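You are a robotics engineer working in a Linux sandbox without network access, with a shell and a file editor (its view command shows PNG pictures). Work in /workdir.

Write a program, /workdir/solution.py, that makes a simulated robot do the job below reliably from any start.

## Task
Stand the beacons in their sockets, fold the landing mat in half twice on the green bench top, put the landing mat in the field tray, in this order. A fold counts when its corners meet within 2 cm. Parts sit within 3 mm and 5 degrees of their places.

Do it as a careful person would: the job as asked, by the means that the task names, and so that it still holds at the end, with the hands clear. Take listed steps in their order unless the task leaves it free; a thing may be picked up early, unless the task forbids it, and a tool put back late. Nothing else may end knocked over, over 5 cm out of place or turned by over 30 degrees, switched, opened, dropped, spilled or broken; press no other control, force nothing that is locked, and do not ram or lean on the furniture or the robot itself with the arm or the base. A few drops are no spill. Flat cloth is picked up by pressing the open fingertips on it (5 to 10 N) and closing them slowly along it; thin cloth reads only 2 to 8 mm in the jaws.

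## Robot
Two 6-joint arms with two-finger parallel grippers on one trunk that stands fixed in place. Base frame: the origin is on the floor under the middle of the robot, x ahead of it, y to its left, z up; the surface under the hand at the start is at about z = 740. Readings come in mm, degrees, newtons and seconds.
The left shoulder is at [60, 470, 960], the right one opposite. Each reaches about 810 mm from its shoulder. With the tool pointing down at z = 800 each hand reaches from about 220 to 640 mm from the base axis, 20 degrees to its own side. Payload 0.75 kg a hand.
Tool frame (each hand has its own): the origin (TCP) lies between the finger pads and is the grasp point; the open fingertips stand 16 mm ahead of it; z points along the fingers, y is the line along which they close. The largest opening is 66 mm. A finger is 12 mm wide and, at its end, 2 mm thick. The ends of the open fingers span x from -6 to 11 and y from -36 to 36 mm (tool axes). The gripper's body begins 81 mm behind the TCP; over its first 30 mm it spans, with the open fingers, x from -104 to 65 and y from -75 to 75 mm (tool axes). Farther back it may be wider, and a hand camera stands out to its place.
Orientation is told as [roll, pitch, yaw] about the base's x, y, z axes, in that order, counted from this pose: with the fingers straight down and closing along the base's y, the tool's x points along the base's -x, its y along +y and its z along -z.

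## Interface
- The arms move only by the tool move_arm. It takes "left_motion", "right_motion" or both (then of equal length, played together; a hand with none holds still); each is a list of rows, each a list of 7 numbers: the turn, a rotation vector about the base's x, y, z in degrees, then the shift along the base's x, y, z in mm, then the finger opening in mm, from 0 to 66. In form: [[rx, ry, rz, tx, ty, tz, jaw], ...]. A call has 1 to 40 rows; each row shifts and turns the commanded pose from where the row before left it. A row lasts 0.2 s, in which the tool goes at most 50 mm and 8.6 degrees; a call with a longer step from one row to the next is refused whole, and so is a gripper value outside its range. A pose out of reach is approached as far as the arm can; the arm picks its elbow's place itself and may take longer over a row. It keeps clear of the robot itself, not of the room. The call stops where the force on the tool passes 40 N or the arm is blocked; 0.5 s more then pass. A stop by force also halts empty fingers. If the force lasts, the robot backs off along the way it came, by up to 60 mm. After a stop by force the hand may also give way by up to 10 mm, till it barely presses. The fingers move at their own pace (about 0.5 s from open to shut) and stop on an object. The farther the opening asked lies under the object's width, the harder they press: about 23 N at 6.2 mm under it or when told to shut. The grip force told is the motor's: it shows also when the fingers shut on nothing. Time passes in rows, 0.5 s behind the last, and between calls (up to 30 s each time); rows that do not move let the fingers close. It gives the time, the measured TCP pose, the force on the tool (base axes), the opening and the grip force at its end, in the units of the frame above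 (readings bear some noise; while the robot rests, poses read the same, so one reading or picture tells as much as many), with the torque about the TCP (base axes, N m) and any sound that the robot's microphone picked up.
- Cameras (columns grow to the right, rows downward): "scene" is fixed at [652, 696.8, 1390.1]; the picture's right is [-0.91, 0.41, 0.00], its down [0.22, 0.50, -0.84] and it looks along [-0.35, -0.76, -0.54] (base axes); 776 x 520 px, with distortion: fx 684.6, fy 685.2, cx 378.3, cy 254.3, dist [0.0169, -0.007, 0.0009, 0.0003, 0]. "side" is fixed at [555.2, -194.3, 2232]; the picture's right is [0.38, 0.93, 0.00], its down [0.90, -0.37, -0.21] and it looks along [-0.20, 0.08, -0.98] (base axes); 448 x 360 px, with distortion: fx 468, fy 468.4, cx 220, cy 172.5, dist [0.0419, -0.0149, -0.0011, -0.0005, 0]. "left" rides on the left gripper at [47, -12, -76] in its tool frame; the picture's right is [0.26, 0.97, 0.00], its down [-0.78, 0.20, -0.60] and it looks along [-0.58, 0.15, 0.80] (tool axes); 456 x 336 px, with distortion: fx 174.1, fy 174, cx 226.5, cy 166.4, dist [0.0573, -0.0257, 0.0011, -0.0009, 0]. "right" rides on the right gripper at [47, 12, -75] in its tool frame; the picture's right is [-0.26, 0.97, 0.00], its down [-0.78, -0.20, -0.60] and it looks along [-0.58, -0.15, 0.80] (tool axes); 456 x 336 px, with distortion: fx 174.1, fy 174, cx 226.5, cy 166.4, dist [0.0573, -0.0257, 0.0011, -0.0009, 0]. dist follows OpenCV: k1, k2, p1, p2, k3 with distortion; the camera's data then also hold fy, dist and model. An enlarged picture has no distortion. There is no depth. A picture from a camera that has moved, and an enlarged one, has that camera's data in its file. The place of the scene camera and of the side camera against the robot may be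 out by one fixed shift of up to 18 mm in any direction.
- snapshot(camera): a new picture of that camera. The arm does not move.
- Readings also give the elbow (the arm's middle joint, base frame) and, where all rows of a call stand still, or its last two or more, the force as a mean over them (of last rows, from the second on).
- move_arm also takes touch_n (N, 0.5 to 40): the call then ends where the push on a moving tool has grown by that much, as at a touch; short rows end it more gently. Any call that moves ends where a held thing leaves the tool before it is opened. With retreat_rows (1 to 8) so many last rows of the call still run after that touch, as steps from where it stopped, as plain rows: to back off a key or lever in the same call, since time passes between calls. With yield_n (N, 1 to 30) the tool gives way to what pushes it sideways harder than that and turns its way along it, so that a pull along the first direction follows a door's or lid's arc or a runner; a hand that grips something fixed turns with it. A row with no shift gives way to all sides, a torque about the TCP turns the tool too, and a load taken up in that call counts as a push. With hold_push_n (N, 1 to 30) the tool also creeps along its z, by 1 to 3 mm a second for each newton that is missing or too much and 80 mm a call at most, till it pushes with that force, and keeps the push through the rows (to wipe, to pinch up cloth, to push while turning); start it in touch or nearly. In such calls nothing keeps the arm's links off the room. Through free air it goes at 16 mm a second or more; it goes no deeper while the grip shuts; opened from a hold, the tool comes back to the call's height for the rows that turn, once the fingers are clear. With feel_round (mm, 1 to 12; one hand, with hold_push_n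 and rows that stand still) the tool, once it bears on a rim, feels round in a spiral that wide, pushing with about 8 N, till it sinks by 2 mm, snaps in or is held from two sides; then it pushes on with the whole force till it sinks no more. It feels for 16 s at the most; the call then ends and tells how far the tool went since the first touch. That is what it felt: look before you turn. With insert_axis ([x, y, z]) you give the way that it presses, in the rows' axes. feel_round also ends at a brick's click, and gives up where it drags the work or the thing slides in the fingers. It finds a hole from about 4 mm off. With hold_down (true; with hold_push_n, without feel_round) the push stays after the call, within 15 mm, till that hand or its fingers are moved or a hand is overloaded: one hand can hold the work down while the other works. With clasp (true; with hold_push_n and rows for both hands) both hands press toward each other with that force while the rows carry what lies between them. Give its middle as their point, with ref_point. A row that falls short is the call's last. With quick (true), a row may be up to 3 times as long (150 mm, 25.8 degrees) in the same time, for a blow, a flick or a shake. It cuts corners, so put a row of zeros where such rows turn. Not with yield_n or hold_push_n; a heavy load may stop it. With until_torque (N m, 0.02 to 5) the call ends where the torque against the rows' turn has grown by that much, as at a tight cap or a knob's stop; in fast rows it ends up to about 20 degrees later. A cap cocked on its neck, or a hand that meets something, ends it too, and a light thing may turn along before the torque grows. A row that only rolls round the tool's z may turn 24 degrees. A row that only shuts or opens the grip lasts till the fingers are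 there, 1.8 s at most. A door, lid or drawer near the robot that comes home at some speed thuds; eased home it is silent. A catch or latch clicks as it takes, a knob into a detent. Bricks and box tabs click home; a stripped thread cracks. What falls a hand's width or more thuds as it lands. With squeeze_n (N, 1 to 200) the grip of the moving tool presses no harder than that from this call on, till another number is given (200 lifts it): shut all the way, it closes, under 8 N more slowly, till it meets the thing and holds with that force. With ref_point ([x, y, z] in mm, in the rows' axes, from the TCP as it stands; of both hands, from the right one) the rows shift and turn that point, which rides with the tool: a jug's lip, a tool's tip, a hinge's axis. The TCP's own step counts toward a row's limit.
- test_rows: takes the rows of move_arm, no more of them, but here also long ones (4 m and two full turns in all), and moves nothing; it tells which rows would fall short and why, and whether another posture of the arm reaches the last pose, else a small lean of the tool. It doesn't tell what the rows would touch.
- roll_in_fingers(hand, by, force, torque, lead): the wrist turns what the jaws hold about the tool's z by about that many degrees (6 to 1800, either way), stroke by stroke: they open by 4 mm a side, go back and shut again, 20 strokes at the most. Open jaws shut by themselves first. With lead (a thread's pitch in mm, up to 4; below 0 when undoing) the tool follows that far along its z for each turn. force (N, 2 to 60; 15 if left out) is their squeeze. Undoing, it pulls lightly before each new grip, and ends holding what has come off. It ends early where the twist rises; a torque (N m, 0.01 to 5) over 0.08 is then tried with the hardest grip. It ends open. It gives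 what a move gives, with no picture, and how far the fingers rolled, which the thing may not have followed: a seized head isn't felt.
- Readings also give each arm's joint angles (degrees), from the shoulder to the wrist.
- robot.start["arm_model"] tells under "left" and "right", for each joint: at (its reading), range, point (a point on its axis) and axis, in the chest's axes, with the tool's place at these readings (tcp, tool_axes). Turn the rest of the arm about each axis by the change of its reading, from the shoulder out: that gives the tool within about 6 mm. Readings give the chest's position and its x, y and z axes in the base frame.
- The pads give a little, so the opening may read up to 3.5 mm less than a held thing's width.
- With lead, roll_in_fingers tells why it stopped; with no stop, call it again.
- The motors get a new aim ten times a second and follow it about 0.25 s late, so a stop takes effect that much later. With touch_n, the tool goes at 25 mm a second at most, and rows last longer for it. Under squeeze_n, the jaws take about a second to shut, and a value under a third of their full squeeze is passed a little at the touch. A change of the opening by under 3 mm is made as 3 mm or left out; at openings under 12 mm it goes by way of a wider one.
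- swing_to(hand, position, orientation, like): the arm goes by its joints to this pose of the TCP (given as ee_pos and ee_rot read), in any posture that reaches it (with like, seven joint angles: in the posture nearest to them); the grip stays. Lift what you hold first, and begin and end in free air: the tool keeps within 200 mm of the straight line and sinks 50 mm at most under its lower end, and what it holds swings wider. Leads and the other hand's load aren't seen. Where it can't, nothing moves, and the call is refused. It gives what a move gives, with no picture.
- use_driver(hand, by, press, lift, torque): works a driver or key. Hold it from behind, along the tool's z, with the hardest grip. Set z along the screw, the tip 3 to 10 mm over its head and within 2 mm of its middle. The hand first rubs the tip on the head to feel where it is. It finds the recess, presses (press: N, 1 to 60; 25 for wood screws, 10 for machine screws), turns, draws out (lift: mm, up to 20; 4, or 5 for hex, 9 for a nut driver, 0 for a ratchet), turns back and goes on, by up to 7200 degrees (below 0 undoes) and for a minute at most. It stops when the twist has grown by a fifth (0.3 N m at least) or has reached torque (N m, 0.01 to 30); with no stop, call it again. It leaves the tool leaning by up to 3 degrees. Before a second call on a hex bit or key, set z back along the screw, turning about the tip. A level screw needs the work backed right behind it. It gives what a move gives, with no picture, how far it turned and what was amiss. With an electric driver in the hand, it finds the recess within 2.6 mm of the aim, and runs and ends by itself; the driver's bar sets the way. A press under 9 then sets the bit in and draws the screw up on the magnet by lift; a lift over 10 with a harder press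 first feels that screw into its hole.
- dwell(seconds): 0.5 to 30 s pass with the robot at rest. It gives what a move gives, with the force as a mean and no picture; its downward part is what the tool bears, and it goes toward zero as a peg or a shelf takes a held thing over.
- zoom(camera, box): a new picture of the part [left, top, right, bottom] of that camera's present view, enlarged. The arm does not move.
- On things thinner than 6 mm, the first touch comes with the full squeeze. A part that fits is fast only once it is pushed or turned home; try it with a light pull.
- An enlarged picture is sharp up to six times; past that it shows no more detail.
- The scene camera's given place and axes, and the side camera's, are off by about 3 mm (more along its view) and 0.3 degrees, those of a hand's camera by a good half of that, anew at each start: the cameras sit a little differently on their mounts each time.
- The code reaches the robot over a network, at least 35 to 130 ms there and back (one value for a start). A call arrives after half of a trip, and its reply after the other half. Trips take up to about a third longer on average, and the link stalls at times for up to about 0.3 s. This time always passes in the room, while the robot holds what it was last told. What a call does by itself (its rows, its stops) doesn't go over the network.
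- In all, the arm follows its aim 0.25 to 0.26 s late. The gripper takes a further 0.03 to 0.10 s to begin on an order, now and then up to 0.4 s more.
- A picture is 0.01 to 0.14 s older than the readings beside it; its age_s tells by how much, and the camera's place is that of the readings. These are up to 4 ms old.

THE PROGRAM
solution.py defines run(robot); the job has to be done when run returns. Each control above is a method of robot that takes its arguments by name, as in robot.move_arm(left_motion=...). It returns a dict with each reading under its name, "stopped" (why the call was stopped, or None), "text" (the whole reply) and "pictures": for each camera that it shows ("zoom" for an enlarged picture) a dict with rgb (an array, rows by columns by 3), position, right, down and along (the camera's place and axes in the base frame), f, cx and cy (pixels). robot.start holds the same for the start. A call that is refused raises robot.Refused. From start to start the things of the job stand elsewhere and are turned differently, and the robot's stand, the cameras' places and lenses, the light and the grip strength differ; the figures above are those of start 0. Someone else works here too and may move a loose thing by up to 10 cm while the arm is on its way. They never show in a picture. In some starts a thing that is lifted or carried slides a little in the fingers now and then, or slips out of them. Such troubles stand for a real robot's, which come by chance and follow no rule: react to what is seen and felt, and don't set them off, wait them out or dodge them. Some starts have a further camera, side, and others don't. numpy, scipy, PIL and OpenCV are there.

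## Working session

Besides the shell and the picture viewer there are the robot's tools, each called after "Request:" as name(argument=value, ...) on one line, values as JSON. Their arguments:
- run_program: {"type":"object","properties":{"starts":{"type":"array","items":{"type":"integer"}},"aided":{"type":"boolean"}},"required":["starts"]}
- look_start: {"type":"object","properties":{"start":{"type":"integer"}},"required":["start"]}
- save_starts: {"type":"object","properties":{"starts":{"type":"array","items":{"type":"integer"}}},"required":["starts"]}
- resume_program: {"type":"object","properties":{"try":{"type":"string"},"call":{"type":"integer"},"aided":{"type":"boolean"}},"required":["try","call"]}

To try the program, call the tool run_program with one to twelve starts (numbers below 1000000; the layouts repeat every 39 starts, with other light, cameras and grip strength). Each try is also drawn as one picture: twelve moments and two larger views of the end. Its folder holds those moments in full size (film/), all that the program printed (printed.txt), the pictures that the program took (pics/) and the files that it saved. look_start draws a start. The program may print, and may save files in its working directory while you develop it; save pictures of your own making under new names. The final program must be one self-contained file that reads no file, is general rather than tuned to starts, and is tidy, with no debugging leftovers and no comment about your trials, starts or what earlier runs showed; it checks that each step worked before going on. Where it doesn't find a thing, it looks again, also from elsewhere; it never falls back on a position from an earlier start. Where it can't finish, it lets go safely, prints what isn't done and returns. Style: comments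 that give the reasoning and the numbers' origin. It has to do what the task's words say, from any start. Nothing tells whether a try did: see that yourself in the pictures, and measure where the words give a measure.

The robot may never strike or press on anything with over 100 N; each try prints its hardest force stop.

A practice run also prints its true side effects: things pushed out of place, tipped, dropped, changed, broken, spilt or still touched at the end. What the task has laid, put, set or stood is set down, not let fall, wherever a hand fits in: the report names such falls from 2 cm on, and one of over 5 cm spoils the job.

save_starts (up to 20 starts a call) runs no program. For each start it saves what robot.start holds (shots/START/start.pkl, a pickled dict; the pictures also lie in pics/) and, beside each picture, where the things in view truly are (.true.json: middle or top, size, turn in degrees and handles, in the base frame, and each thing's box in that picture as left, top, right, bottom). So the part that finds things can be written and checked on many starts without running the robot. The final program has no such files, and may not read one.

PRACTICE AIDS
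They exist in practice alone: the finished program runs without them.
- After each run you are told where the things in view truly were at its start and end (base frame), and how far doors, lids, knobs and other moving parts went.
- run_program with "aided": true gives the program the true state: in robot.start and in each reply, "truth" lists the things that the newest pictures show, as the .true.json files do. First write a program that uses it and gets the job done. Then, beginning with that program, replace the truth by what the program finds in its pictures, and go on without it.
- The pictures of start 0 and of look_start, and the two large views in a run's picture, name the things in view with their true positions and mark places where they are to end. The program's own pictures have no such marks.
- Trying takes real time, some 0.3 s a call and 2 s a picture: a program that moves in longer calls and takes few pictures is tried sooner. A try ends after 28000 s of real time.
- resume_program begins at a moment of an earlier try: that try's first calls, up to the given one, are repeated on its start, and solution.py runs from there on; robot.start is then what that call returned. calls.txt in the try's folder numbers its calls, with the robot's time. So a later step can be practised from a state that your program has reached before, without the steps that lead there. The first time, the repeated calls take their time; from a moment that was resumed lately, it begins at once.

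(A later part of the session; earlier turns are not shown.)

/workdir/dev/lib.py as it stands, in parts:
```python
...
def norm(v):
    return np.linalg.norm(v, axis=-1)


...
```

```bash
cd /workdir; cat > dev/ir.py <<'E'
import sys,re,numpy as np
for s in [1, 17, 3, 6, 7, 20, 11, 14, 16, 19, 24, 33]:
    try: L=open('runs/%s_start%d/log.txt'%(sys.argv[1],s)).read().splitlines()
    except OSError: continue
    out=[]; f2=False
    for l in L:
        l=l.strip(); tag=l.split(' ')[0]
        if tag=='VAR': print('\n==',s,l)
        if tag=='FAR': print('  ',l)
        if tag=='DRAWN': f2=True
        if tag in('LET','PINNED','STROKED','F1','DRAWN','F2','F2a','BEFORE'):
            t=np.array(eval(re.search(r'\[\[.*?\]\]',l).group(0)))
            if not f2: print('   %-8s c0-c3 %-16s c1-c2 %-16s far %d'%(tag,(t[0]-t[3]).tolist(),(t[1]-t[2]).tolist(),np.linalg.norm(t[2]-t[3])), ('c2 %s c3 %s'%(t[2].tolist(),t[3].tolist())))
            else: print('   %-8s c0,c1,c2 - c3'%tag,(t[:3]-t[3]).tolist(),'c3',t[3].tolist())
        if tag=='STROKE': print('  ',l[:110])
E
python3 dev/ir.py 035 | cut -c1-130
```

```text
== 1 VAR push 2.0 lane 9.0 wipe 25 stow d
   FAR [[513, 227], [519, -110]] draw [[-35, 0], [-41, 0]]
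   BEFORE   c0-c3 [-26, -22, 15]   c1-c2 [-52, -6, 8]     far 343 c2 [501, -113, 0] c3 [452, 227, 0]
   LET      c0-c3 [-16, -18, 14]   c1-c2 [-49, 2, 9]      far 341 c2 [503, -114, 0] c3 [451, 224, 0]
   STROKE right margin 4 pin lane 16.0 corner [501, -123] True tilts [[8, -13], [-28, 19]]
   PINNED   c0-c3 [-21, -20, 15]   c1-c2 [-52, -1, 9]     far 341 c2 [73, 0, 0] c3 [20, 337, 0]
   STROKED  c0-c3 [-23, -21, 15]   c1-c2 [-16, 7, 5]      far 330 c2 [-14, -4, 1] c3 [-67, 322, 0]
   STROKED  c0-c3 [-24, -20, 15]   c1-c2 [-6, 8, 8]       far 329 c2 [-10, -6, 1] c3 [-62, 319, 0]
   STROKE left margin 2 pin lane 16.0 corner [452, 198] True tilts [[20, 7], [-14, -37]]
   PINNED   c0-c3 [-22, -9, 15]    c1-c2 [-6, 14, 8]      far 326 c2 [124, -300, 0] c3 [86, 24, 0]
   STROKED  c0-c3 [5, -20, 4]      c1-c2 [-5, 14, 8]      far 302 c2 [25, -283, 0] c3 [4, 19, 0]
   STROKED  c0-c3 [10, -6, 3]      c1-c2 [-4, 15, 8]      far 300 c2 [24, -279, 0] c3 [2, 21, 0]
   F1       c0-c3 [10, -8, 2]      c1-c2 [-5, 15, 8]      far 302 c2 [500, -88, 0] c3 [468, 213, 0]Traceback (most recent call last):
  File "/workdir/dev/ir.py", line 13, in <module>
    if not f2: print('   %-8s c0-c3 %-16s c1-c2 %-16s far %d'%(tag,(t[0]-t[3]).tolist(),(t[1]-t[2]).tolist(),np.linalg.norm(t[2]-t[3])), ('c2 %s c3 %s'%(t[2].tolist(),t[3].tolist())))
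                                                                         ~^^^
IndexError: index 3 is out of bounds for axis 0 with size 2
```

```bash
cd /workdir; sed -i "s/if tag in('LET'/if l.startswith('F2 holds'): continue\n        if tag in('LET'/" dev/ir.py; python3 dev/ir.py 035 | grep -v "c0,c1,c2" | awk '/==/{n=0} /STROKE /{n++} n<3' | cut -c1-105 | sed 's/True tilts.*//'
```

```text
== 1 VAR push 2.0 lane 9.0 wipe 25 stow d
   FAR [[513, 227], [519, -110]] draw [[-35, 0], [-41, 0]]
   BEFORE   c0-c3 [-26, -22, 15]   c1-c2 [-52, -6, 8]     far 343 c2 [501, -113, 0] c3 [452, 227, 0]
   LET      c0-c3 [-16, -18, 14]   c1-c2 [-49, 2, 9]      far 341 c2 [503, -114, 0] c3 [451, 224, 0]
   STROKE right margin 4 pin lane 16.0 corner [501, -123] 
   PINNED   c0-c3 [-21, -20, 15]   c1-c2 [-52, -1, 9]     far 341 c2 [73, 0, 0] c3 [20, 337, 0]
   STROKED  c0-c3 [-23, -21, 15]   c1-c2 [-16, 7, 5]      far 330 c2 [-14, -4, 1] c3 [-67, 322, 0]
   STROKED  c0-c3 [-24, -20, 15]   c1-c2 [-6, 8, 8]       far 329 c2 [-10, -6, 1] c3 [-62, 319, 0]
   STROKE left margin 2 pin lane 16.0 corner [452, 198] 
   PINNED   c0-c3 [-22, -9, 15]    c1-c2 [-6, 14, 8]      far 326 c2 [124, -300, 0] c3 [86, 24, 0]
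   STROKED  c0-c3 [5, -20, 4]      c1-c2 [-5, 14, 8]      far 302 c2 [25, -283, 0] c3 [4, 19, 0]
   STROKED  c0-c3 [10, -6, 3]      c1-c2 [-4, 15, 8]      far 300 c2 [24, -279, 0] c3 [2, 21, 0]
   F1       c0-c3 [10, -8, 2]      c1-c2 [-5, 15, 8]      far 302 c2 [500, -88, 0] c3 [468, 213, 0]
== 17 VAR push 5.0 lane 9.0 wipe 25 stow c
   FAR [[515, 241], [518, -109]] draw [[-37, 0], [-40, 0]]
   BEFORE   c0-c3 [-45, -7, 14]    c1-c2 [-52, -2, 7]     far 356 c2 [502, -118, 0] c3 [468, 237, 0]
   LET      c0-c3 [-31, -6, 2]     c1-c2 [-40, 0, 11]     far 356 c2 [508, -117, 0] c3 [466, 237, 0]
   STROKE right margin 4 pin lane 16.0 corner [495, -118] 
   PINNED   c0-c3 [-32, -7, 2]     c1-c2 [-45, -4, 11]    far 352 c2 [84, -6, 0] c3 [34, 343, 0]
   STROKED  c0-c3 [-20, -23, 7]    c1-c2 [-7, -1, 4]      far 337 c2 [8, -17, 0] c3 [-48, 316, 0]
   STROKED  c0-c3 [-6, -36, 6]     c1-c2 [-24, -19, 2]    far 327 c2 [9, -27, 0] c3 [-39, 297, 0]
   STROKE left margin -0 pin lane 28.0 corner [468, 235] False tilts [[20, 7], [-14, -37]]
   PINNED   c0-c3 [-5, -36, 6]     c1-c2 [-26, -19, 2]    far 327 c2 [118, -344, 0] c3 [81, -19, 0]
   STROKED  c0-c3 [-5, -36, 6]     c1-c2 [-26, -19, 2]    far 327 c2 [25, -358, 0] c3 [-12, -33, 0]
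   STROKED  c0-c3 [-5, -36, 6]     c1-c2 [-26, -19, 2]    far 327 c2 [26, -357, 0] c3 [-11, -32, 0]
   F1       c0-c3 [-5, -36, 6]     c1-c2 [-26, -19, 2]    far 327 c2 [513, -131, 0] c3 [475, 194, 0]
== 3 VAR push 2.0 lane 18.0 wipe 25 stow a
   FAR [[517, 253], [515, -95]] draw [[-39, 0], [-37, 0]]
   BEFORE   c0-c3 [-45, -9, 16]    c1-c2 [-49, 0, 10]     far 349 c2 [490, -93, 0] c3 [479, 256, 4]
   LET      c0-c3 [-41, -3, 3]     c1-c2 [-42, -1, 12]    far 348 c2 [499, -91, 0] c3 [478, 257, 0]
   STROKE right margin 4 pin lane 18.0 corner [486, -93] 
   PINNED   c0-c3 [-42, -4, 1]     c1-c2 [-45, -2, 9]     far 348 c2 [82, -18, 0] c3 [53, 329, 1]
   STROKED  c0-c3 [-27, -10, 2]    c1-c2 [-14, 1, 0]      far 315 c2 [-6, -9, 7] c3 [-20, 306, 0]
   STROKED  c0-c3 [-23, -11, 1]    c1-c2 [-15, -4, -2]    far 310 c2 [-4, -10, 4] c3 [-17, 300, 1]
   STROKE left margin 2 pin lane 66.0 corner [482, 256] False tilts [[14, 6], [-15, -37]]
   PINNED   c0-c3 [-21, -10, 1]    c1-c2 [-15, 2, -1]     far 310 c2 [89, -301, 4] c3 [84, 9, 0]
   STROKED  c0-c3 [-21, -1, 1]     c1-c2 [-13, 9, -1]     far 310 c2 [-19, -318, 4] c3 [78, -23, 0]
   STROKED  c0-c3 [-18, 0, -1]     c1-c2 [-11, 11, -1]    far 311 c2 [-30, -308, 4] c3 [105, -27, 2]
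   F1       c0-c3 [-18, 0, 0]      c1-c2 [-11, 11, -1]    far 311 c2 [473, -64, 4] c3 [608, 217, 2]
== 6 VAR push 5.0 lane 18.0 wipe 25 stow d
   FAR [[507, 230], [507, -103]] draw [[-29, 0], [-29, 0]]
   BEFORE   c0-c3 [-46, -14, 13]   c1-c2 [-61, -5, 11]    far 341 c2 [508, -107, 0] c3 [457, 231, 0]
   LET      c0-c3 [-45, -6, 9]     c1-c2 [-52, -7, 7]     far 342 c2 [511, -106, 0] c3 [455, 232, 0]
   STROKE right margin 4 pin lane 18.0 corner [507, -104] 
   PINNED   c0-c3 [-45, -7, 9]     c1-c2 [-52, -8, 2]     far 342 c2 [74, -19, 0] c3 [8, 317, 0]
   STROKED  c0-c3 [-41, -13, 11]   c1-c2 [-22, 7, 16]     far 320 c2 [8, -26, 0] c3 [-57, 288, 0]
   STROKED  c0-c3 [-40, -12, 9]    c1-c2 [-6, -3, 14]     far 312 c2 [2, -24, 0] c3 [-59, 282, 0]
   STROKE left margin 2 pin lane 18.0 corner [457, 228] False tilts [[20, 8], [-14, -37]]
   PINNED   c0-c3 [-41, -9, 9]     c1-c2 [-8, -5, 12]     far 311 c2 [127, -308, 0] c3 [74, -1, 0]
   STROKED  c0-c3 [-40, -9, 9]     c1-c2 [-8, -5, 12]     far 310 c2 [30, -312, 0] c3 [-23, -6, 0]
   STROKED  c0-c3 [-39, -7, 9]     c1-c2 [-8, -5, 12]     far 309 c2 [33, -312, 0] c3 [-19, -7, 0]
   F1       c0-c3 [-41, -7, 9]     c1-c2 [-8, -5, 12]     far 309 c2 [511, -103, 0] c3 [458, 202, 0]
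== 7 VAR push 2.0 lane 9.0 wipe 25 stow c
   FAR [[525, 236], [520, -108]] draw [[-47, 0], [-42, 0]]
   BEFORE   c0-c3 [-48, -14, 20]   c1-c2 [-52, 0, 8]      far 347 c2 [500, -108, 1] c3 [473, 238, 1]
   LET      c0-c3 [-37, -6, 10]    c1-c2 [-46, 2, 13]     far 350 c2 [509, -108, 0] c3 [470, 240, 0]
   STROKE right margin 4 pin lane 16.0 corner [506, -101] 
   PINNED   c0-c3 [-38, -6, 10]    c1-c2 [-46, 0, 10]     far 348 c2 [71, -19, 2] c3 [28, 327, 0]
   STROKED  c0-c3 [-28, -13, 9]    c1-c2 [-2, 7, 4]       far 337 c2 [-15, -24, 0] c3 [-55, 311, 1]
   STROKED  c0-c3 [-26, -14, 10]   c1-c2 [-2, -1, 0]      far 329 c2 [-13, -21, 0] c3 [-51, 306, 1]
   STROKE left margin 2 pin lane 28.0 corner [472, 231] False tilts [[20, 7], [-14, -37]]
   PINNED   c0-c3 [-26, -13, 9]    c1-c2 [-1, 3, 1]       far 332 c2 [112, -323, 0] c3 [78, 8, 1]
   STROKED  c0-c3 [-26, -13, 9]    c1-c2 [-1, 3, 1]       far 332 c2 [16, -339, 0] c3 [-17, -8, 1]
   STROKED  c0-c3 [-25, -13, 9]    c1-c2 [-1, 4, 1]       far 333 c2 [17, -341, 0] c3 [-17, -9, 1]
   F1       c0-c3 [-26, -13, 9]    c1-c2 [-1, 5, 1]       far 334 c2 [509, -116, 0] c3 [475, 217, 1]

== 20 VAR push 5.0 lane 9.0 wipe 25 stow h
   FAR [[519, 232], [516, -109]] draw [[-41, 0], [-38, 0]]
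   BEFORE   c0-c3 [-46, -15, 11]   c1-c2 [-49, 4, 0]      far 348 c2 [508, -107, 8] c3 [455, 237, 0]
   LET      c0-c3 [-47, -9, 11]    c1-c2 [-48, 3, -7]     far 348 c2 [521, -103, 10] c3 [452, 238, 0]
   STROKE right margin 4 pin lane 16.0 corner [500, -103] False tilts [[10, -27], [-12, 24]]
   PINNED   c0-c3 [-48, -10, 11]   c1-c2 [-52, 0, -3]     far 345 c2 [92, -6, 6] c3 [16, 331, 0]
   STROKED  c0-c3 [-28, -22, 1]    c1-c2 [-16, 15, 4]     far 338 c2 [2, -36, 0] c3 [-59, 297, 6]
   STROKED  c0-c3 [-29, -17, 7]    c1-c2 [-15, 17, 3]     far 335 c2 [68, -36, 0] c3 [11, 295, 1]
   STROKE left margin 2 pin lane 16.0 corner [456, 235] False tilts [[19, 9], [-14, -37]]
   PINNED   c0-c3 [-29, -17, 8]    c1-c2 [-16, 17, 3]     far 336 c2 [132, -341, 0] c3 [75, -9, 0]
   STROKED  c0-c3 [-29, -17, 8]    c1-c2 [-16, 17, 3]     far 335 c2 [40, -355, 0] c3 [-17, -24, 0]
   STROKED  c0-c3 [-29, -17, 8]    c1-c2 [-16, 17, 3]     far 336 c2 [38, -357, 0] c3 [-19, -25, 0]
   F1       c0-c3 [-29, -17, 8]    c1-c2 [-16, 18, 3]     far 336 c2 [514, -127, 0] c3 [457, 205, 0]
== 11 VAR push 2.0 lane 18.0 wipe 25 stow d
   FAR [[533, 258], [549, -92]] draw [[-55, 0], [-55, 0]]
   BEFORE   c0-c3 [-47, -7, 10]    c1-c2 [-43, 2, 22]     far 348 c2 [495, -92, 0] c3 [477, 256, 5]
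   LET      c0-c3 [-39, -5, 1]     c1-c2 [-30, 0, 6]      far 350 c2 [495, -92, 0] c3 [477, 258, 2]
   STROKE right margin 4 pin lane 18.0 corner [500, -90] 
   PINNED   c0-c3 [-40, -6, 1]     c1-c2 [-31, 0, 7]      far 351 c2 [67, -18, 0] c3 [43, 333, 1]
   STROKED  c0-c3 [-26, -13, 2]    c1-c2 [-3, 5, 8]       far 336 c2 [-21, -22, 0] c3 [-34, 314, 1]
   STROKED  c0-c3 [-22, -14, 3]    c1-c2 [-5, -10, 10]    far 316 c2 [-21, -16, 0] c3 [-28, 300, 0]
   STROKE left margin -3 pin lane 54.0 corner [487, 241] 
   PINNED   c0-c3 [-22, -13, 4]    c1-c2 [-5, -11, 10]    far 314 c2 [71, -284, 0] c3 [73, 30, 0]
   STROKED  c0-c3 [-25, -5, 1]     c1-c2 [-9, -9, 10]     far 314 c2 [-10, -292, 0] c3 [73, 11, 2]
   STROKED  c0-c3 [-25, -4, 1]     c1-c2 [-9, -9, 10]     far 314 c2 [-7, -293, 0] c3 [85, 8, 2]
   F1       c0-c3 [-25, -4, 1]     c1-c2 [-9, -9, 10]     far 314 c2 [502, -64, 0] c3 [594, 237, 2]
== 14 VAR push 5.0 lane 18.0 wipe 25 stow c
   FAR [[523, 251], [533, -98]] draw [[-45, 0], [-55, 0]]
   BEFORE   c0-c3 [-50, -8, 14]    c1-c2 [-48, 0, 8]      far 350 c2 [485, -108, 1] c3 [474, 242, 3]
   LET      c0-c3 [-43, -3, 12]    c1-c2 [-48, 2, 11]     far 352 c2 [485, -109, 1] c3 [474, 243, 1]
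   STROKE right margin 4 pin lane 18.0 corner [483, -106] 
   PINNED   c0-c3 [-43, -4, 11]    c1-c2 [-51, -2, 12]    far 349 c2 [75, -22, 0] c3 [52, 327, 2]
   STROKED  c0-c3 [-33, -17, 10]   c1-c2 [-16, -9, 4]     far 321 c2 [-3, -23, 0] c3 [-30, 297, 3]
   STROKED  c0-c3 [-22, -27, 11]   c1-c2 [-35, -22, 1]    far 293 c2 [0, -17, 0] c3 [-20, 276, 2]
   STROKE left margin -1 pin lane 42.0 corner [475, 240] False tilts [[14, 6], [-14, -37]]
   PINNED   c0-c3 [-21, -27, 13]   c1-c2 [-38, -17, 1]    far 299 c2 [94, -319, 0] c3 [84, -20, 2]
   STROKED  c0-c3 [-21, -27, 13]   c1-c2 [-38, -17, 1]    far 299 c2 [1, -333, 0] c3 [-9, -34, 2]
   STROKED  c0-c3 [-22, -27, 13]   c1-c2 [-38, -17, 1]    far 298 c2 [0, -334, 0] c3 [-9, -36, 2]
   F1       c0-c3 [-22, -27, 13]   c1-c2 [-38, -17, 1]    far 299 c2 [494, -109, 0] c3 [485, 190, 2]
== 16 VAR push 2.0 lane 9.0 wipe 0 stow a
   FAR [[512, 248], [517, -103]] draw [[-34, 0], [-39, 0]]
   BEFORE   c0-c3 [-51, -9, 10]    c1-c2 [-52, -1, 12]    far 352 c2 [492, -108, 0] c3 [466, 244, 0]
   LET      c0-c3 [-53, -4, 8]     c1-c2 [-48, -2, 7]     far 352 c2 [492, -108, 0] c3 [466, 244, 0]
   STROKE right margin 4 pin lane 16.0 corner [493, -106] 
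   PINNED   c0-c3 [-52, -5, 8]     c1-c2 [-48, -4, 7]     far 352 c2 [67, -15, 0] c3 [35, 336, 0]
   STROKED  c0-c3 [-39, -11, 7]    c1-c2 [-3, -4, 7]      far 325 c2 [-16, -9, 0] c3 [-46, 315, 1]
   STROKED  c0-c3 [-29, -16, 2]    c1-c2 [1, -14, 14]     far 318 c2 [-13, -11, 0] c3 [-41, 306, 5]
   STROKE left margin 2 pin lane 40.0 corner [464, 243] False tilts [[14, 6], [-14, -37]]
   PINNED   c0-c3 [-29, -14, 1]    c1-c2 [2, -7, 11]      far 320 c2 [107, -324, 0] c3 [88, -4, 7]
   STROKED  c0-c3 [-28, -12, 1]    c1-c2 [2, -6, 12]      far 318 c2 [14, -346, 0] c3 [-6, -28, 7]
   STROKED  c0-c3 [-28, -12, 2]    c1-c2 [2, -6, 11]      far 318 c2 [16, -342, 0] c3 [-3, -24, 6]
   F1       c0-c3 [-27, -12, 2]    c1-c2 [2, -6, 11]      far 319 c2 [497, -106, 0] c3 [477, 213, 6]
== 19 VAR push 5.0 lane 9.0 wipe 0 stow d
   FAR [[520, 243], [519, -105]] draw [[-42, 0], [-41, 0]]
   BEFORE   c0-c3 [-44, -12, 10]   c1-c2 [-53, 3, 8]      far 349 c2 [494, -108, 1] c3 [469, 241, 2]
   LET      c0-c3 [-39, -8, 5]     c1-c2 [-60, 4, 4]      far 348 c2 [494, -108, 1] c3 [469, 240, 0]
   STROKE right margin 4 pin lane 16.0 corner [488, -108] 
   PINNED   c0-c3 [-39, -7, 4]     c1-c2 [-62, 1, 6]      far 344 c2 [74, -12, 0] c3 [45, 331, 0]
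   STROKED  c0-c3 [-33, -13, 4]    c1-c2 [-18, 9, 8]      far 331 c2 [-1, -26, 0] c3 [-31, 304, 0]
   STROKED  c0-c3 [-32, -13, 2]    c1-c2 [-23, -10, 5]    far 303 c2 [0, -23, 2] c3 [-19, 280, 1]
   STROKE left margin -3 pin lane 28.0 corner [470, 234] False tilts [[20, -2], [-14, -37]]
   PINNED   c0-c3 [-29, -10, 3]    c1-c2 [-24, -8, 5]     far 301 c2 [106, -332, 3] c3 [97, -31, 0]
   STROKED  c0-c3 [-29, -10, 3]    c1-c2 [-24, -8, 5]     far 301 c2 [13, -341, 3] c3 [3, -40, 0]
   STROKED  c0-c3 [-29, -8, 3]     c1-c2 [-24, -8, 5]     far 301 c2 [10, -342, 3] c3 [1, -41, 0]
   F1       c0-c3 [-29, -8, 2]     c1-c2 [-24, -8, 5]     far 301 c2 [501, -117, 3] c3 [491, 184, 0]
== 24 VAR push 2.0 lane 18.0 wipe 0 stow c
   FAR [[520, 246], [526, -97]] draw [[-42, 0], [-48, 0]]
   BEFORE   c0-c3 [-48, -8, 17]    c1-c2 [-53, 3, 8]      far 349 c2 [494, -104, 0] c3 [474, 245, 0]
   LET      c0-c3 [-40, -3, 4]     c1-c2 [-57, 3, 13]     far 349 c2 [494, -104, 0] c3 [474, 245, 0]
   STROKE right margin 4 pin lane 18.0 corner [487, -92] 
   PINNED   c0-c3 [-39, -4, 4]     c1-c2 [-57, 2, 14]     far 349 c2 [80, -31, 0] c3 [50, 317, 0]
   STROKED  c0-c3 [-32, -6, 3]     c1-c2 [-4, -2, 5]      far 319 c2 [-8, -21, 0] c3 [-28, 298, 0]
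   STROKED  c0-c3 [-32, -4, 3]     c1-c2 [-4, 3, 8]       far 314 c2 [-5, -25, 0] c3 [-25, 289, 0]
   STROKE left margin -3 pin lane 42.0 corner [485, 231] 
   PINNED   c0-c3 [-34, -1, 4]     c1-c2 [-3, 5, 7]       far 315 c2 [79, -296, 0] c3 [78, 19, 0]
   STROKED  c0-c3 [5, -3, 2]       c1-c2 [-2, 8, 9]       far 282 c2 [-8, -283, 0] c3 [-13, -1, 0]
   STROKED  c0-c3 [2, -5, 3]       c1-c2 [-2, 9, 9]       far 283 c2 [-6, -285, 0] c3 [-11, -2, 1]
   F1       c0-c3 [2, -5, 4]       c1-c2 [-2, 9, 9]       far 283 c2 [502, -69, 0] c3 [491, 214, 0]
== 33 VAR push 5.0 lane 18.0 wipe 0 stow h
   FAR [[511, 236], [517, -105]] draw [[-33, 0], [-39, 0]]
   BEFORE   c0-c3 [-42, -9, 10]    c1-c2 [-51, -9, 10]    far 345 c2 [497, -108, 0] c3 [456, 235, 0]
   LET      c0-c3 [-45, -7, 12]    c1-c2 [-53, -11, 9]    far 346 c2 [497, -108, 0] c3 [456, 236, 0]
   STROKE right margin 4 pin lane 18.0 corner [497, -105] 
   PINNED   c0-c3 [-44, -8, 12]    c1-c2 [-55, -13, 10]   far 343 c2 [71, -19, 0] c3 [20, 321, 0]
   STROKED  c0-c3 [-41, -16, 14]   c1-c2 [-8, -12, 3]     far 311 c2 [-8, -27, 0] c3 [-56, 281, 0]
   STROKED  c0-c3 [-26, -22, 8]    c1-c2 [-17, -18, 6]    far 301 c2 [-6, -19, 0] c3 [-52, 279, 5]
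   STROKE left margin -2 pin lane 18.0 corner [461, 233] False tilts [[21, -1], [-14, -37]]
   PINNED   c0-c3 [-28, -22, 8]    c1-c2 [-20, -13, 6]    far 305 c2 [113, -316, 0] c3 [75, -13, 5]
   STROKED  c0-c3 [-27, -22, 8]    c1-c2 [-20, -13, 6]    far 306 c2 [18, -322, 0] c3 [-19, -18, 5]
   STROKED  c0-c3 [-28, -21, 7]    c1-c2 [-20, -13, 6]    far 304 c2 [19, -320, 0] c3 [-18, -18, 6]
   F1       c0-c3 [-28, -21, 7]    c1-c2 [-20, -13, 6]    far 304 c2 [500, -106, 0] c3 [463, 196, 6]
```

```bash
cd /workdir; python3 dev/kv.py 4 400 0 runs/035_start{1,17,3,6,7,20,11,14,16,19,24,33}/k*_F1.pkl
```

```text
(no output)
```

View /workdir/view/a.png

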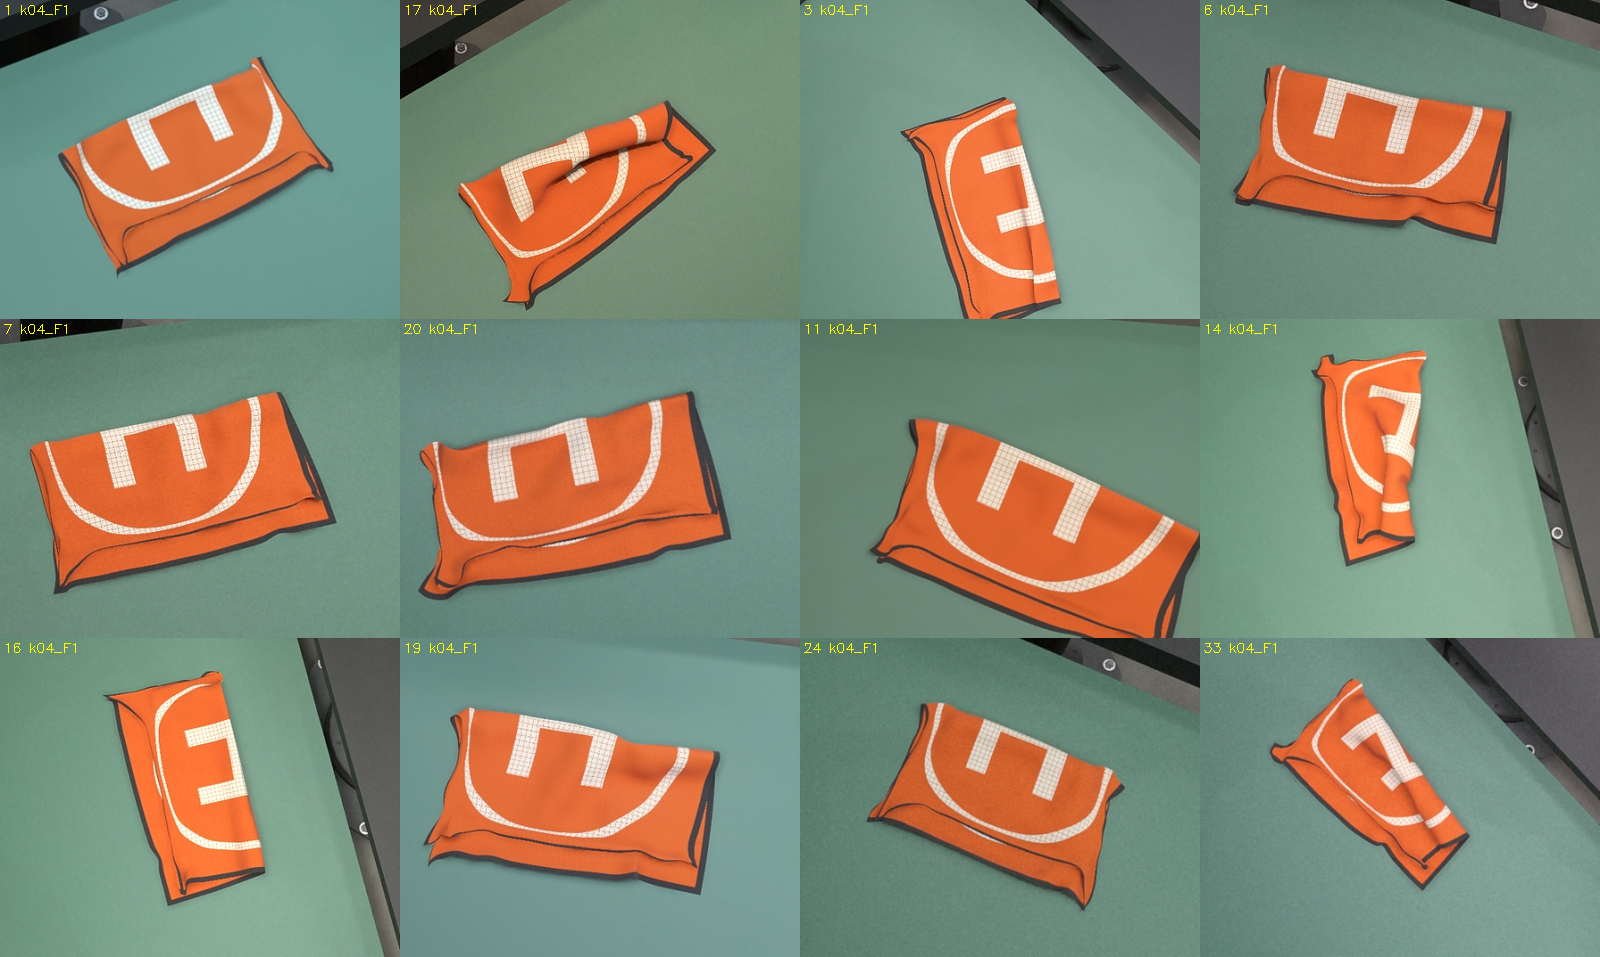

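```bash
cd /workdir; python3 dev/ir.py 035 | grep "==\|c0,c1,c2" | cut -c1-105; grep -h "^S0=\|^W.=\|^IN=\|^F2=\|^VAR" runs/035_start{1,16,19,24}/log.txt | cut -c1-130;  python3 dev/kv.py 4 400 0 runs/035_start{1,17,3,6,20,11,14,16,19,24}/k*_F2.pkl
```

```text
== 1 VAR push 2.0 lane 9.0 wipe 25 stow d
   DRAWN    c0,c1,c2 - c3 [[5, -1, 1], [24, -191, 115], [29, -193, 107]] c3 [482, 35, 0]
   BEFORE   c0,c1,c2 - c3 [[3, 3, 1], [6, -47, 18], [12, -45, 9]] c3 [484, 30, 0]
   LET      c0,c1,c2 - c3 [[4, 3, 1], [4, -33, 11], [10, -42, 17]] c3 [484, 30, 0]
   PINNED   c0,c1,c2 - c3 [[4, 3, 1], [3, -33, 11], [10, -43, 17]] c3 [7, 75, 0]
   STROKED  c0,c1,c2 - c3 [[-1, 8, 1], [-6, 9, 15], [10, 4, 16]] c3 [-13, 37, 1]
   STROKED  c0,c1,c2 - c3 [[-4, 9, -2], [-32, 24, 4], [-4, 24, 8]] c3 [-19, 59, 2]
   F2a      c0,c1,c2 - c3 [[-6, 12, -2], [-34, 24, 5], [-5, 23, 10]] c3 [446, 108, 2]
   PINNED   c0,c1,c2 - c3 [[-8, 15, -2], [-33, 24, 8], [-6, 23, 9]] c3 [122, 162, 2]
   STROKED  c0,c1,c2 - c3 [[-8, 15, -2], [-33, 24, 9], [-6, 23, 9]] c3 [135, 60, 2]
   F2       c0,c1,c2 - c3 [[-10, 16, -1], [-34, 24, 9], [-8, 23, 9]] c3 [447, 107, 2]
== 17 VAR push 5.0 lane 9.0 wipe 25 stow c
   DRAWN    c0,c1,c2 - c3 [[-4, -25, -1], [45, -231, 101], [67, -231, 101]] c3 [452, 70, 7]
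   BEFORE   c0,c1,c2 - c3 [[-2, -21, -6], [52, -34, 7], [70, -32, -4]] c3 [452, 68, 9]
   LET      c0,c1,c2 - c3 [[-3, -21, -4], [49, -28, 2], [71, -27, -5]] c3 [452, 69, 5]
   PINNED   c0,c1,c2 - c3 [[-2, -21, -5], [50, -31, 1], [73, -28, -6]] c3 [-49, 59, 6]
   STROKED  c0,c1,c2 - c3 [[5, -14, 1], [44, 34, 2], [73, 30, 2]] c3 [-56, -25, 0]
   STROKED  c0,c1,c2 - c3 [[7, 2, 3], [56, 41, 0], [68, 66, 2]] c3 [-77, -4, 0]
   F2a      c0,c1,c2 - c3 [[7, 2, 4], [56, 41, 0], [68, 66, 2]] c3 [427, 103, 0]
   PINNED   c0,c1,c2 - c3 [[7, 2, 4], [56, 41, 0], [68, 66, 2]] c3 [79, 90, 0]
   STROKED  c0,c1,c2 - c3 [[7, 2, 4], [56, 41, 0], [68, 66, 2]] c3 [82, -1, 0]
   F2       c0,c1,c2 - c3 [[7, 2, 4], [56, 41, 0], [68, 66, 2]] c3 [427, 103, 0]
== 3 VAR push 2.0 lane 18.0 wipe 25 stow a
   DRAWN    c0,c1,c2 - c3 [[-15, -3, -2], [-90, -199, 100], [-123, -196, -3]] c3 [490, 53, 5]
   BEFORE   c0,c1,c2 - c3 [[-8, -1, 1], [-38, -54, 6], [-102, -126, 28]] c3 [491, 56, 0]
   LET      c0,c1,c2 - c3 [[-7, 0, 1], [-45, -58, 4], [-103, -120, 23]] c3 [492, 54, 0]
   PINNED   c0,c1,c2 - c3 [[-7, -1, 1], [-45, -58, 2], [-96, -118, 27]] c3 [54, 57, 0]
   STROKED  c0,c1,c2 - c3 [[-18, 33, 0], [-7, -37, 2], [-4, -115, 25]] c3 [14, 47, 0]
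   STROKED  c0,c1,c2 - c3 [[-23, 38, 0], [5, -20, 2], [35, -42, 27]] c3 [14, 78, 0]
   F2a      c0,c1,c2 - c3 [[-24, 38, 0], [4, -21, 2], [34, -43, 27]] c3 [491, 150, 0]
   PINNED   c0,c1,c2 - c3 [[-25, 37, 0], [4, -23, 3], [33, -45, 28]] c3 [178, 99, 0]
   STROKED  c0,c1,c2 - c3 [[-25, 37, 0], [4, -23, 3], [33, -45, 28]] c3 [134, 17, 0]
   F2       c0,c1,c2 - c3 [[-25, 37, 0], [4, -23, 3], [32, -45, 28]] c3 [491, 151, 0]
== 6 VAR push 5.0 lane 18.0 wipe 25 stow d
   DRAWN    c0,c1,c2 - c3 [[-51, -12, 9], [83, -207, 103], [91, -206, 96]] c3 [433, 45, 0]
   BEFORE   c0,c1,c2 - c3 [[-44, -9, 5], [51, -19, 16], [59, -14, 11]] c3 [432, 48, 0]
   LET      c0,c1,c2 - c3 [[-44, -9, 4], [55, 3, 22], [58, 11, 3]] c3 [431, 49, 0]
   PINNED   c0,c1,c2 - c3 [[-44, -9, 4], [56, 3, 12], [60, 9, 3]] c3 [-46, 42, 0]
   STROKED  c0,c1,c2 - c3 [[-36, -3, 1], [27, 73, 0], [54, 59, 2]] c3 [-36, -38, 0]
   STROKED  c0,c1,c2 - c3 [[-30, -15, 1], [34, 71, 0], [67, 58, 0]] c3 [-58, -20, 0]
   F2a      c0,c1,c2 - c3 [[-30, -15, 0], [34, 71, 0], [66, 59, 0]] c3 [401, 86, 0]
   PINNED   c0,c1,c2 - c3 [[-30, -15, 0], [34, 71, 0], [66, 59, 0]] c3 [69, 101, 0]
   STROKED  c0,c1,c2 - c3 [[-30, -15, 1], [34, 71, 0], [66, 59, 0]] c3 [87, 10, 0]
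   F2       c0,c1,c2 - c3 [[-30, -15, 1], [34, 71, 0], [66, 59, 0]] c3 [401, 86, 0]
== 7 VAR push 2.0 lane 9.0 wipe 25 stow c
== 20 VAR push 5.0 lane 9.0 wipe 25 stow h
   DRAWN    c0,c1,c2 - c3 [[-29, -25, 9], [72, -197, 58], [85, -200, -2]] c3 [429, 78, 2]
   BEFORE   c0,c1,c2 - c3 [[-29, -16, 8], [33, -44, 2], [33, -172, 12]] c3 [430, 78, 3]
   LET      c0,c1,c2 - c3 [[-29, -17, 11], [40, -42, 4], [36, -167, 19]] c3 [430, 78, 2]
   PINNED   c0,c1,c2 - c3 [[-29, -17, 11], [40, -45, 5], [32, -160, -1]] c3 [-51, 68, 2]
   STROKED  c0,c1,c2 - c3 [[-29, -17, 11], [39, -43, 5], [32, -160, 0]] c3 [-31, -19, 2]
   STROKED  c0,c1,c2 - c3 [[-30, -17, 11], [39, -43, 5], [32, -159, 0]] c3 [-34, -18, 2]
   F2a      c0,c1,c2 - c3 [[-30, -17, 12], [39, -43, 4], [35, -159, 2]] c3 [430, 78, 2]
   PINNED   c0,c1,c2 - c3 [[-28, -18, 12], [42, -46, 5], [40, -161, 8]] c3 [93, 102, 2]
   STROKED  c0,c1,c2 - c3 [[-32, 32, 0], [20, -29, 7], [-28, -127, 9]] c3 [125, 29, 0]
   F2       c0,c1,c2 - c3 [[-33, 32, 0], [20, -29, 7], [-28, -127, 7]] c3 [438, 103, 0]
== 11 VAR push 2.0 lane 18.0 wipe 25 stow d
   DRAWN    c0,c1,c2 - c3 [[-20, -12, -1], [-77, -234, 120], [-73, -232, 107]] c3 [545, 71, 4]
   BEFORE   c0,c1,c2 - c3 [[-16, -10, -3], [-17, -48, 11], [-9, -48, 1]] c3 [543, 66, 5]
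   LET      c0,c1,c2 - c3 [[-16, -9, -4], [-12, -34, 6], [-6, -42, 2]] c3 [545, 67, 6]
   PINNED   c0,c1,c2 - c3 [[-16, -9, -4], [-10, -30, 7], [-5, -42, 2]] c3 [49, 63, 6]
   STROKED  c0,c1,c2 - c3 [[-13, -12, -4], [-4, -29, 5], [5, -41, 1]] c3 [34, 76, 7]
   STROKED  c0,c1,c2 - c3 [[-12, -1, 1], [-2, -6, 11], [9, -22, 8]] c3 [37, 99, 0]
   F2a      c0,c1,c2 - c3 [[-12, -1, 1], [-2, -6, 11], [9, -22, 8]] c3 [553, 184, 0]
   PINNED   c0,c1,c2 - c3 [[-12, -1, 1], [-2, -6, 11], [9, -22, 8]] c3 [183, 145, 0]
   STROKED  c0,c1,c2 - c3 [[-11, -1, 1], [-1, -4, 11], [11, -19, 9]] c3 [165, 53, 0]
   F2       c0,c1,c2 - c3 [[-11, -1, 1], [-1, -5, 11], [10, -20, 9]] c3 [554, 184, 0]
== 14 VAR push 5.0 lane 18.0 wipe 25 stow c
   DRAWN    c0,c1,c2 - c3 [[-17, -21, 11], [-15, -234, 96], [-19, -243, -4]] c3 [479, 68, 5]
   BEFORE   c0,c1,c2 - c3 [[-14, -20, -5], [-24, -65, -7], [-99, -168, -8]] c3 [481, 61, 8]
   LET      c0,c1,c2 - c3 [[-17, -16, -4], [-25, -60, -3], [-104, -166, -7]] c3 [483, 58, 7]
   PINNED   c0,c1,c2 - c3 [[-16, -17, -5], [-25, -62, -4], [-106, -170, -7]] c3 [27, 78, 7]
   STROKED  c0,c1,c2 - c3 [[-26, -12, 2], [8, -50, 4], [30, -185, 0]] c3 [-18, 65, 0]
   STROKED  c0,c1,c2 - c3 [[-30, -11, 3], [8, -31, 2], [63, -93, 0]] c3 [-34, 82, 0]
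   F2a      c0,c1,c2 - c3 [[-30, -12, 2], [8, -31, 3], [66, -96, 0]] c3 [429, 161, 0]
   PINNED   c0,c1,c2 - c3 [[-27, -11, 2], [10, -33, 2], [68, -100, 0]] c3 [121, 164, 0]
   STROKED  c0,c1,c2 - c3 [[-27, -11, 2], [10, -34, 2], [69, -100, 0]] c3 [116, 71, 0]
   F2       c0,c1,c2 - c3 [[-28, -11, 2], [10, -34, 2], [69, -101, 0]] c3 [427, 162, 0]
== 16 VAR push 2.0 lane 9.0 wipe 0 stow a
   DRAWN    c0,c1,c2 - c3 [[-30, -4, 4], [33, -224, 104], [29, -224, 105]] c3 [477, 64, 5]
   BEFORE   c0,c1,c2 - c3 [[-29, -1, -1], [-2, -56, -8], [-5, -56, -7]] c3 [478, 60, 10]
   LET      c0,c1,c2 - c3 [[-28, 1, 5], [-3, -61, 8], [-7, -53, 8]] c3 [482, 53, 4]
   PINNED   c0,c1,c2 - c3 [[-28, 1, 8], [-4, -59, 12], [-6, -51, 10]] c3 [12, 80, 0]
   STROKED  c0,c1,c2 - c3 [[-29, -5, 7], [18, -34, 16], [14, -31, 11]] c3 [-30, 63, 0]
   STROKED  c0,c1,c2 - c3 [[-39, -8, 6], [5, -1, 18], [9, -3, 11]] c3 [-48, 88, 0]
   F2a      c0,c1,c2 - c3 [[-38, -8, 6], [7, -2, 18], [11, -4, 11]] c3 [418, 152, 0]
   PINNED   c0,c1,c2 - c3 [[-38, -8, 6], [6, -1, 16], [12, -4, 10]] c3 [110, 175, 0]
   STROKED  c0,c1,c2 - c3 [[-38, -8, 6], [6, -1, 16], [12, -4, 10]] c3 [112, 73, 0]
   F2       c0,c1,c2 - c3 [[-38, -8, 6], [6, -1, 16], [12, -4, 10]] c3 [418, 152, 0]
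== 19 VAR push 5.0 lane 9.0 wipe 0 stow d
   DRAWN    c0,c1,c2 - c3 [[-37, -3, 3], [11, -215, 110], [33, -219, 109]] c3 [478, 56, 1]
   BEFORE   c0,c1,c2 - c3 [[-36, 1, 3], [-13, -53, 13], [8, -59, 11]] c3 [481, 46, 0]
   LET      c0,c1,c2 - c3 [[-37, 2, 4], [-15, -53, 12], [10, -52, 6]] c3 [482, 45, 0]
   PINNED   c0,c1,c2 - c3 [[-36, 3, 4], [-14, -50, 13], [10, -51, 7]] c3 [33, 77, 0]
   STROKED  c0,c1,c2 - c3 [[-55, 0, 3], [-3, -22, 11], [26, -21, 11]] c3 [2, 56, 0]
   STROKED  c0,c1,c2 - c3 [[-60, -5, 3], [-12, 0, 7], [20, 9, 5]] c3 [-5, 87, 0]
   F2a      c0,c1,c2 - c3 [[-61, -7, 3], [-12, 0, 6], [17, 11, 5]] c3 [442, 139, 0]
   PINNED   c0,c1,c2 - c3 [[-60, -7, 3], [-11, 0, 6], [17, 11, 5]] c3 [130, 172, 0]
   STROKED  c0,c1,c2 - c3 [[-60, -7, 3], [-11, 0, 7], [17, 11, 5]] c3 [133, 75, 0]
   F2       c0,c1,c2 - c3 [[-60, -7, 3], [-11, 0, 7], [17, 11, 5]] c3 [441, 139, 0]
== 24 VAR push 2.0 lane 18.0 wipe 0 stow c
   DRAWN    c0,c1,c2 - c3 [[-1, 16, 1], [18, -181, 104], [21, -182, 95]] c3 [492, 10, 0]
   BEFORE   c0,c1,c2 - c3 [[0, 12, 0], [-3, -44, 3], [3, -39, 3]] c3 [491, 17, 1]
   LET      c0,c1,c2 - c3 [[-1, 12, 1], [-7, -50, 11], [0, -53, 5]] c3 [493, 12, 1]
   PINNED   c0,c1,c2 - c3 [[-1, 14, 1], [-8, -48, 14], [0, -50, 5]] c3 [38, 57, 0]
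   STROKED  c0,c1,c2 - c3 [[-9, 39, 17], [-7, -1, 11], [2, -3, 6]] c3 [34, 20, 0]
   STROKED  c0,c1,c2 - c3 [[-27, 56, 12], [-14, 22, 9], [-4, 19, 4]] c3 [36, 41, 0]
   F2a      c0,c1,c2 - c3 [[-27, 56, 12], [-14, 22, 9], [-4, 20, 5]] c3 [477, 86, 0]
   PINNED   c0,c1,c2 - c3 [[-27, 56, 12], [-14, 22, 9], [-4, 20, 5]] c3 [165, 140, 0]
   STROKED  c0,c1,c2 - c3 [[-27, 56, 12], [-14, 22, 10], [-5, 19, 5]] c3 [174, 38, 0]
   F2       c0,c1,c2 - c3 [[-27, 56, 12], [-14, 22, 9], [-5, 20, 4]] c3 [477, 86, 0]
== 33 VAR push 5.0 lane 18.0 wipe 0 stow h
VAR push 2.0 lane 9.0 wipe 25 stow d
F2= [[3, 0, 1], [-21, 8, 11], [5, 7, 11], [13, -16, 2]] at [434, 122] spread 43 flat 42 open 0.13
S0= [[0, 8, 1], [-20, 2, 12], [18, -10, 18], [3, -1, 0]] at [435, 101] spread 40 flat 40 open 0.13
W0= [[1, 33, 2], [-33, 0, 15], [1, -26, 12], [32, -6, 0]] at [473, -74] spread 67 flat 65 open 0.12
W1= [[1, 37, 2], [-34, -2, 6], [-5, -24, 14], [37, -12, 10]] at [483, -167] spread 72 flat 72 open 0.11
W2= [[11, 34, 5], [-38, 4, 28], [-10, -14, 25], [38, -24, 7]] at [498, -263] spread 84 flat 81 open 0.12
W3= [[12, 32, 6], [-31, -10, 17], [-7, -21, 13], [26, 0, 22]] at [510, -390] spread 62 flat 61 open 0.13
IN= [[18, 25, 6], [-42, 0, 11], [-3, -17, 15], [27, -8, 23]] at [509, -389] spread 70 flat 69 open 0.14
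VAR push 2.0 lane 9.0 wipe 0 stow a
F2= [[-33, -5, 6], [11, 2, 16], [17, -1, 10], [5, 3, 0]] at [413, 149] spread 50 flat 50 open 0.14
S0= [[-26, -8, 6], [-8, 3, 7], [19, 0, 13], [14, 4, 0]] at [390, 126] spread 46 flat 46 open 0.13
W0= [[-5, 46, 29], [-49, -47, 6], [-27, -38, 8], [80, 40, 2]] at [382, -55] spread 156 flat 156 open 0.16
W1= [[-7, 45, 25], [-45, -47, 3], [-25, -42, 7], [77, 44, 1]] at [380, -148] spread 151 flat 151 open 0.16
W2= [[-7, 43, 15], [-39, -35, 22], [-27, -39, 13], [73, 32, 1]] at [390, -237] spread 132 flat 130 open 0.15
W3= [[-8, 44, 19], [-40, -36, 11], [-24, -38, 10], [72, 31, 5]] at [399, -371] spread 131 flat 131 open 0.15
IN= [[-8, 45, 16], [-33, -36, 16], [-31, -36, 11], [73, 28, 4]] at [401, -372] spread 125 flat 124 open 0.16
VAR push 5.0 lane 9.0 wipe 0 stow d
F2= [[-46, -8, 3], [3, -1, 7], [30, 10, 5], [14, -1, 0]] at [428, 140] spread 79 flat 79 open 0.14
S0= [[-41, -6, 3], [2, -4, 12], [19, 12, 3], [20, -3, 0]] at [414, 116] spread 63 flat 63 open 0.13
W0= [[0, 16, 3], [-73, 1, 0], [27, -6, 1], [47, -11, 17]] at [436, -72] spread 122 flat 121 open 0.15
W1= [[5, 16, 3], [-71, 3, 3], [12, -3, 0], [54, -16, 16]] at [447, -172] spread 127 flat 126 open 0.13
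W2= [[6, 13, 3], [-76, 6, 25], [15, -2, 22], [54, -17, 16]] at [460, -262] spread 132 flat 132 open 0.13
W3= [[8, 15, 6], [-75, 2, 4], [14, -2, 9], [54, -16, 21]] at [472, -403] spread 131 flat 130 open 0.14
IN= [[6, 16, 7], [-78, 4, 4], [17, 4, 11], [54, -23, 22]] at [473, -403] spread 135 flat 134 open 0.15
VAR push 2.0 lane 18.0 wipe 0 stow c
F2= [[-15, 31, 12], [-3, -2, 9], [6, -4, 4], [11, -24, 0]] at [466, 111] spread 63 flat 62 open 0.12
S0= [[-20, 32, 10], [-5, -4, 10], [2, -3, 2], [24, -26, 0]] at [448, 107] spread 73 flat 73 open 0.11
W0= [[6, 30, 6], [-24, -31, 22], [-22, -28, 12], [41, 28, 2]] at [459, -47] spread 90 flat 88 open 0.12
W1= [[7, 50, 0], [-29, -34, 11], [-32, -29, 9], [54, 13, 3]] at [475, -139] spread 96 flat 96 open 0.13
W2= [[19, 49, 1], [-40, -24, 23], [-37, -24, 14], [57, -2, 2]] at [479, -251] spread 102 flat 99 open 0.13
W3= [[31, 40, 5], [-42, -26, 13], [-42, -21, 12], [52, 7, 8]] at [458, -408] spread 100 flat 100 open 0.13
IN= [[35, 34, 5], [-43, -19, 17], [-43, -14, 13], [52, 0, 6]] at [460, -422] spread 98 flat 97 open 0.13
```

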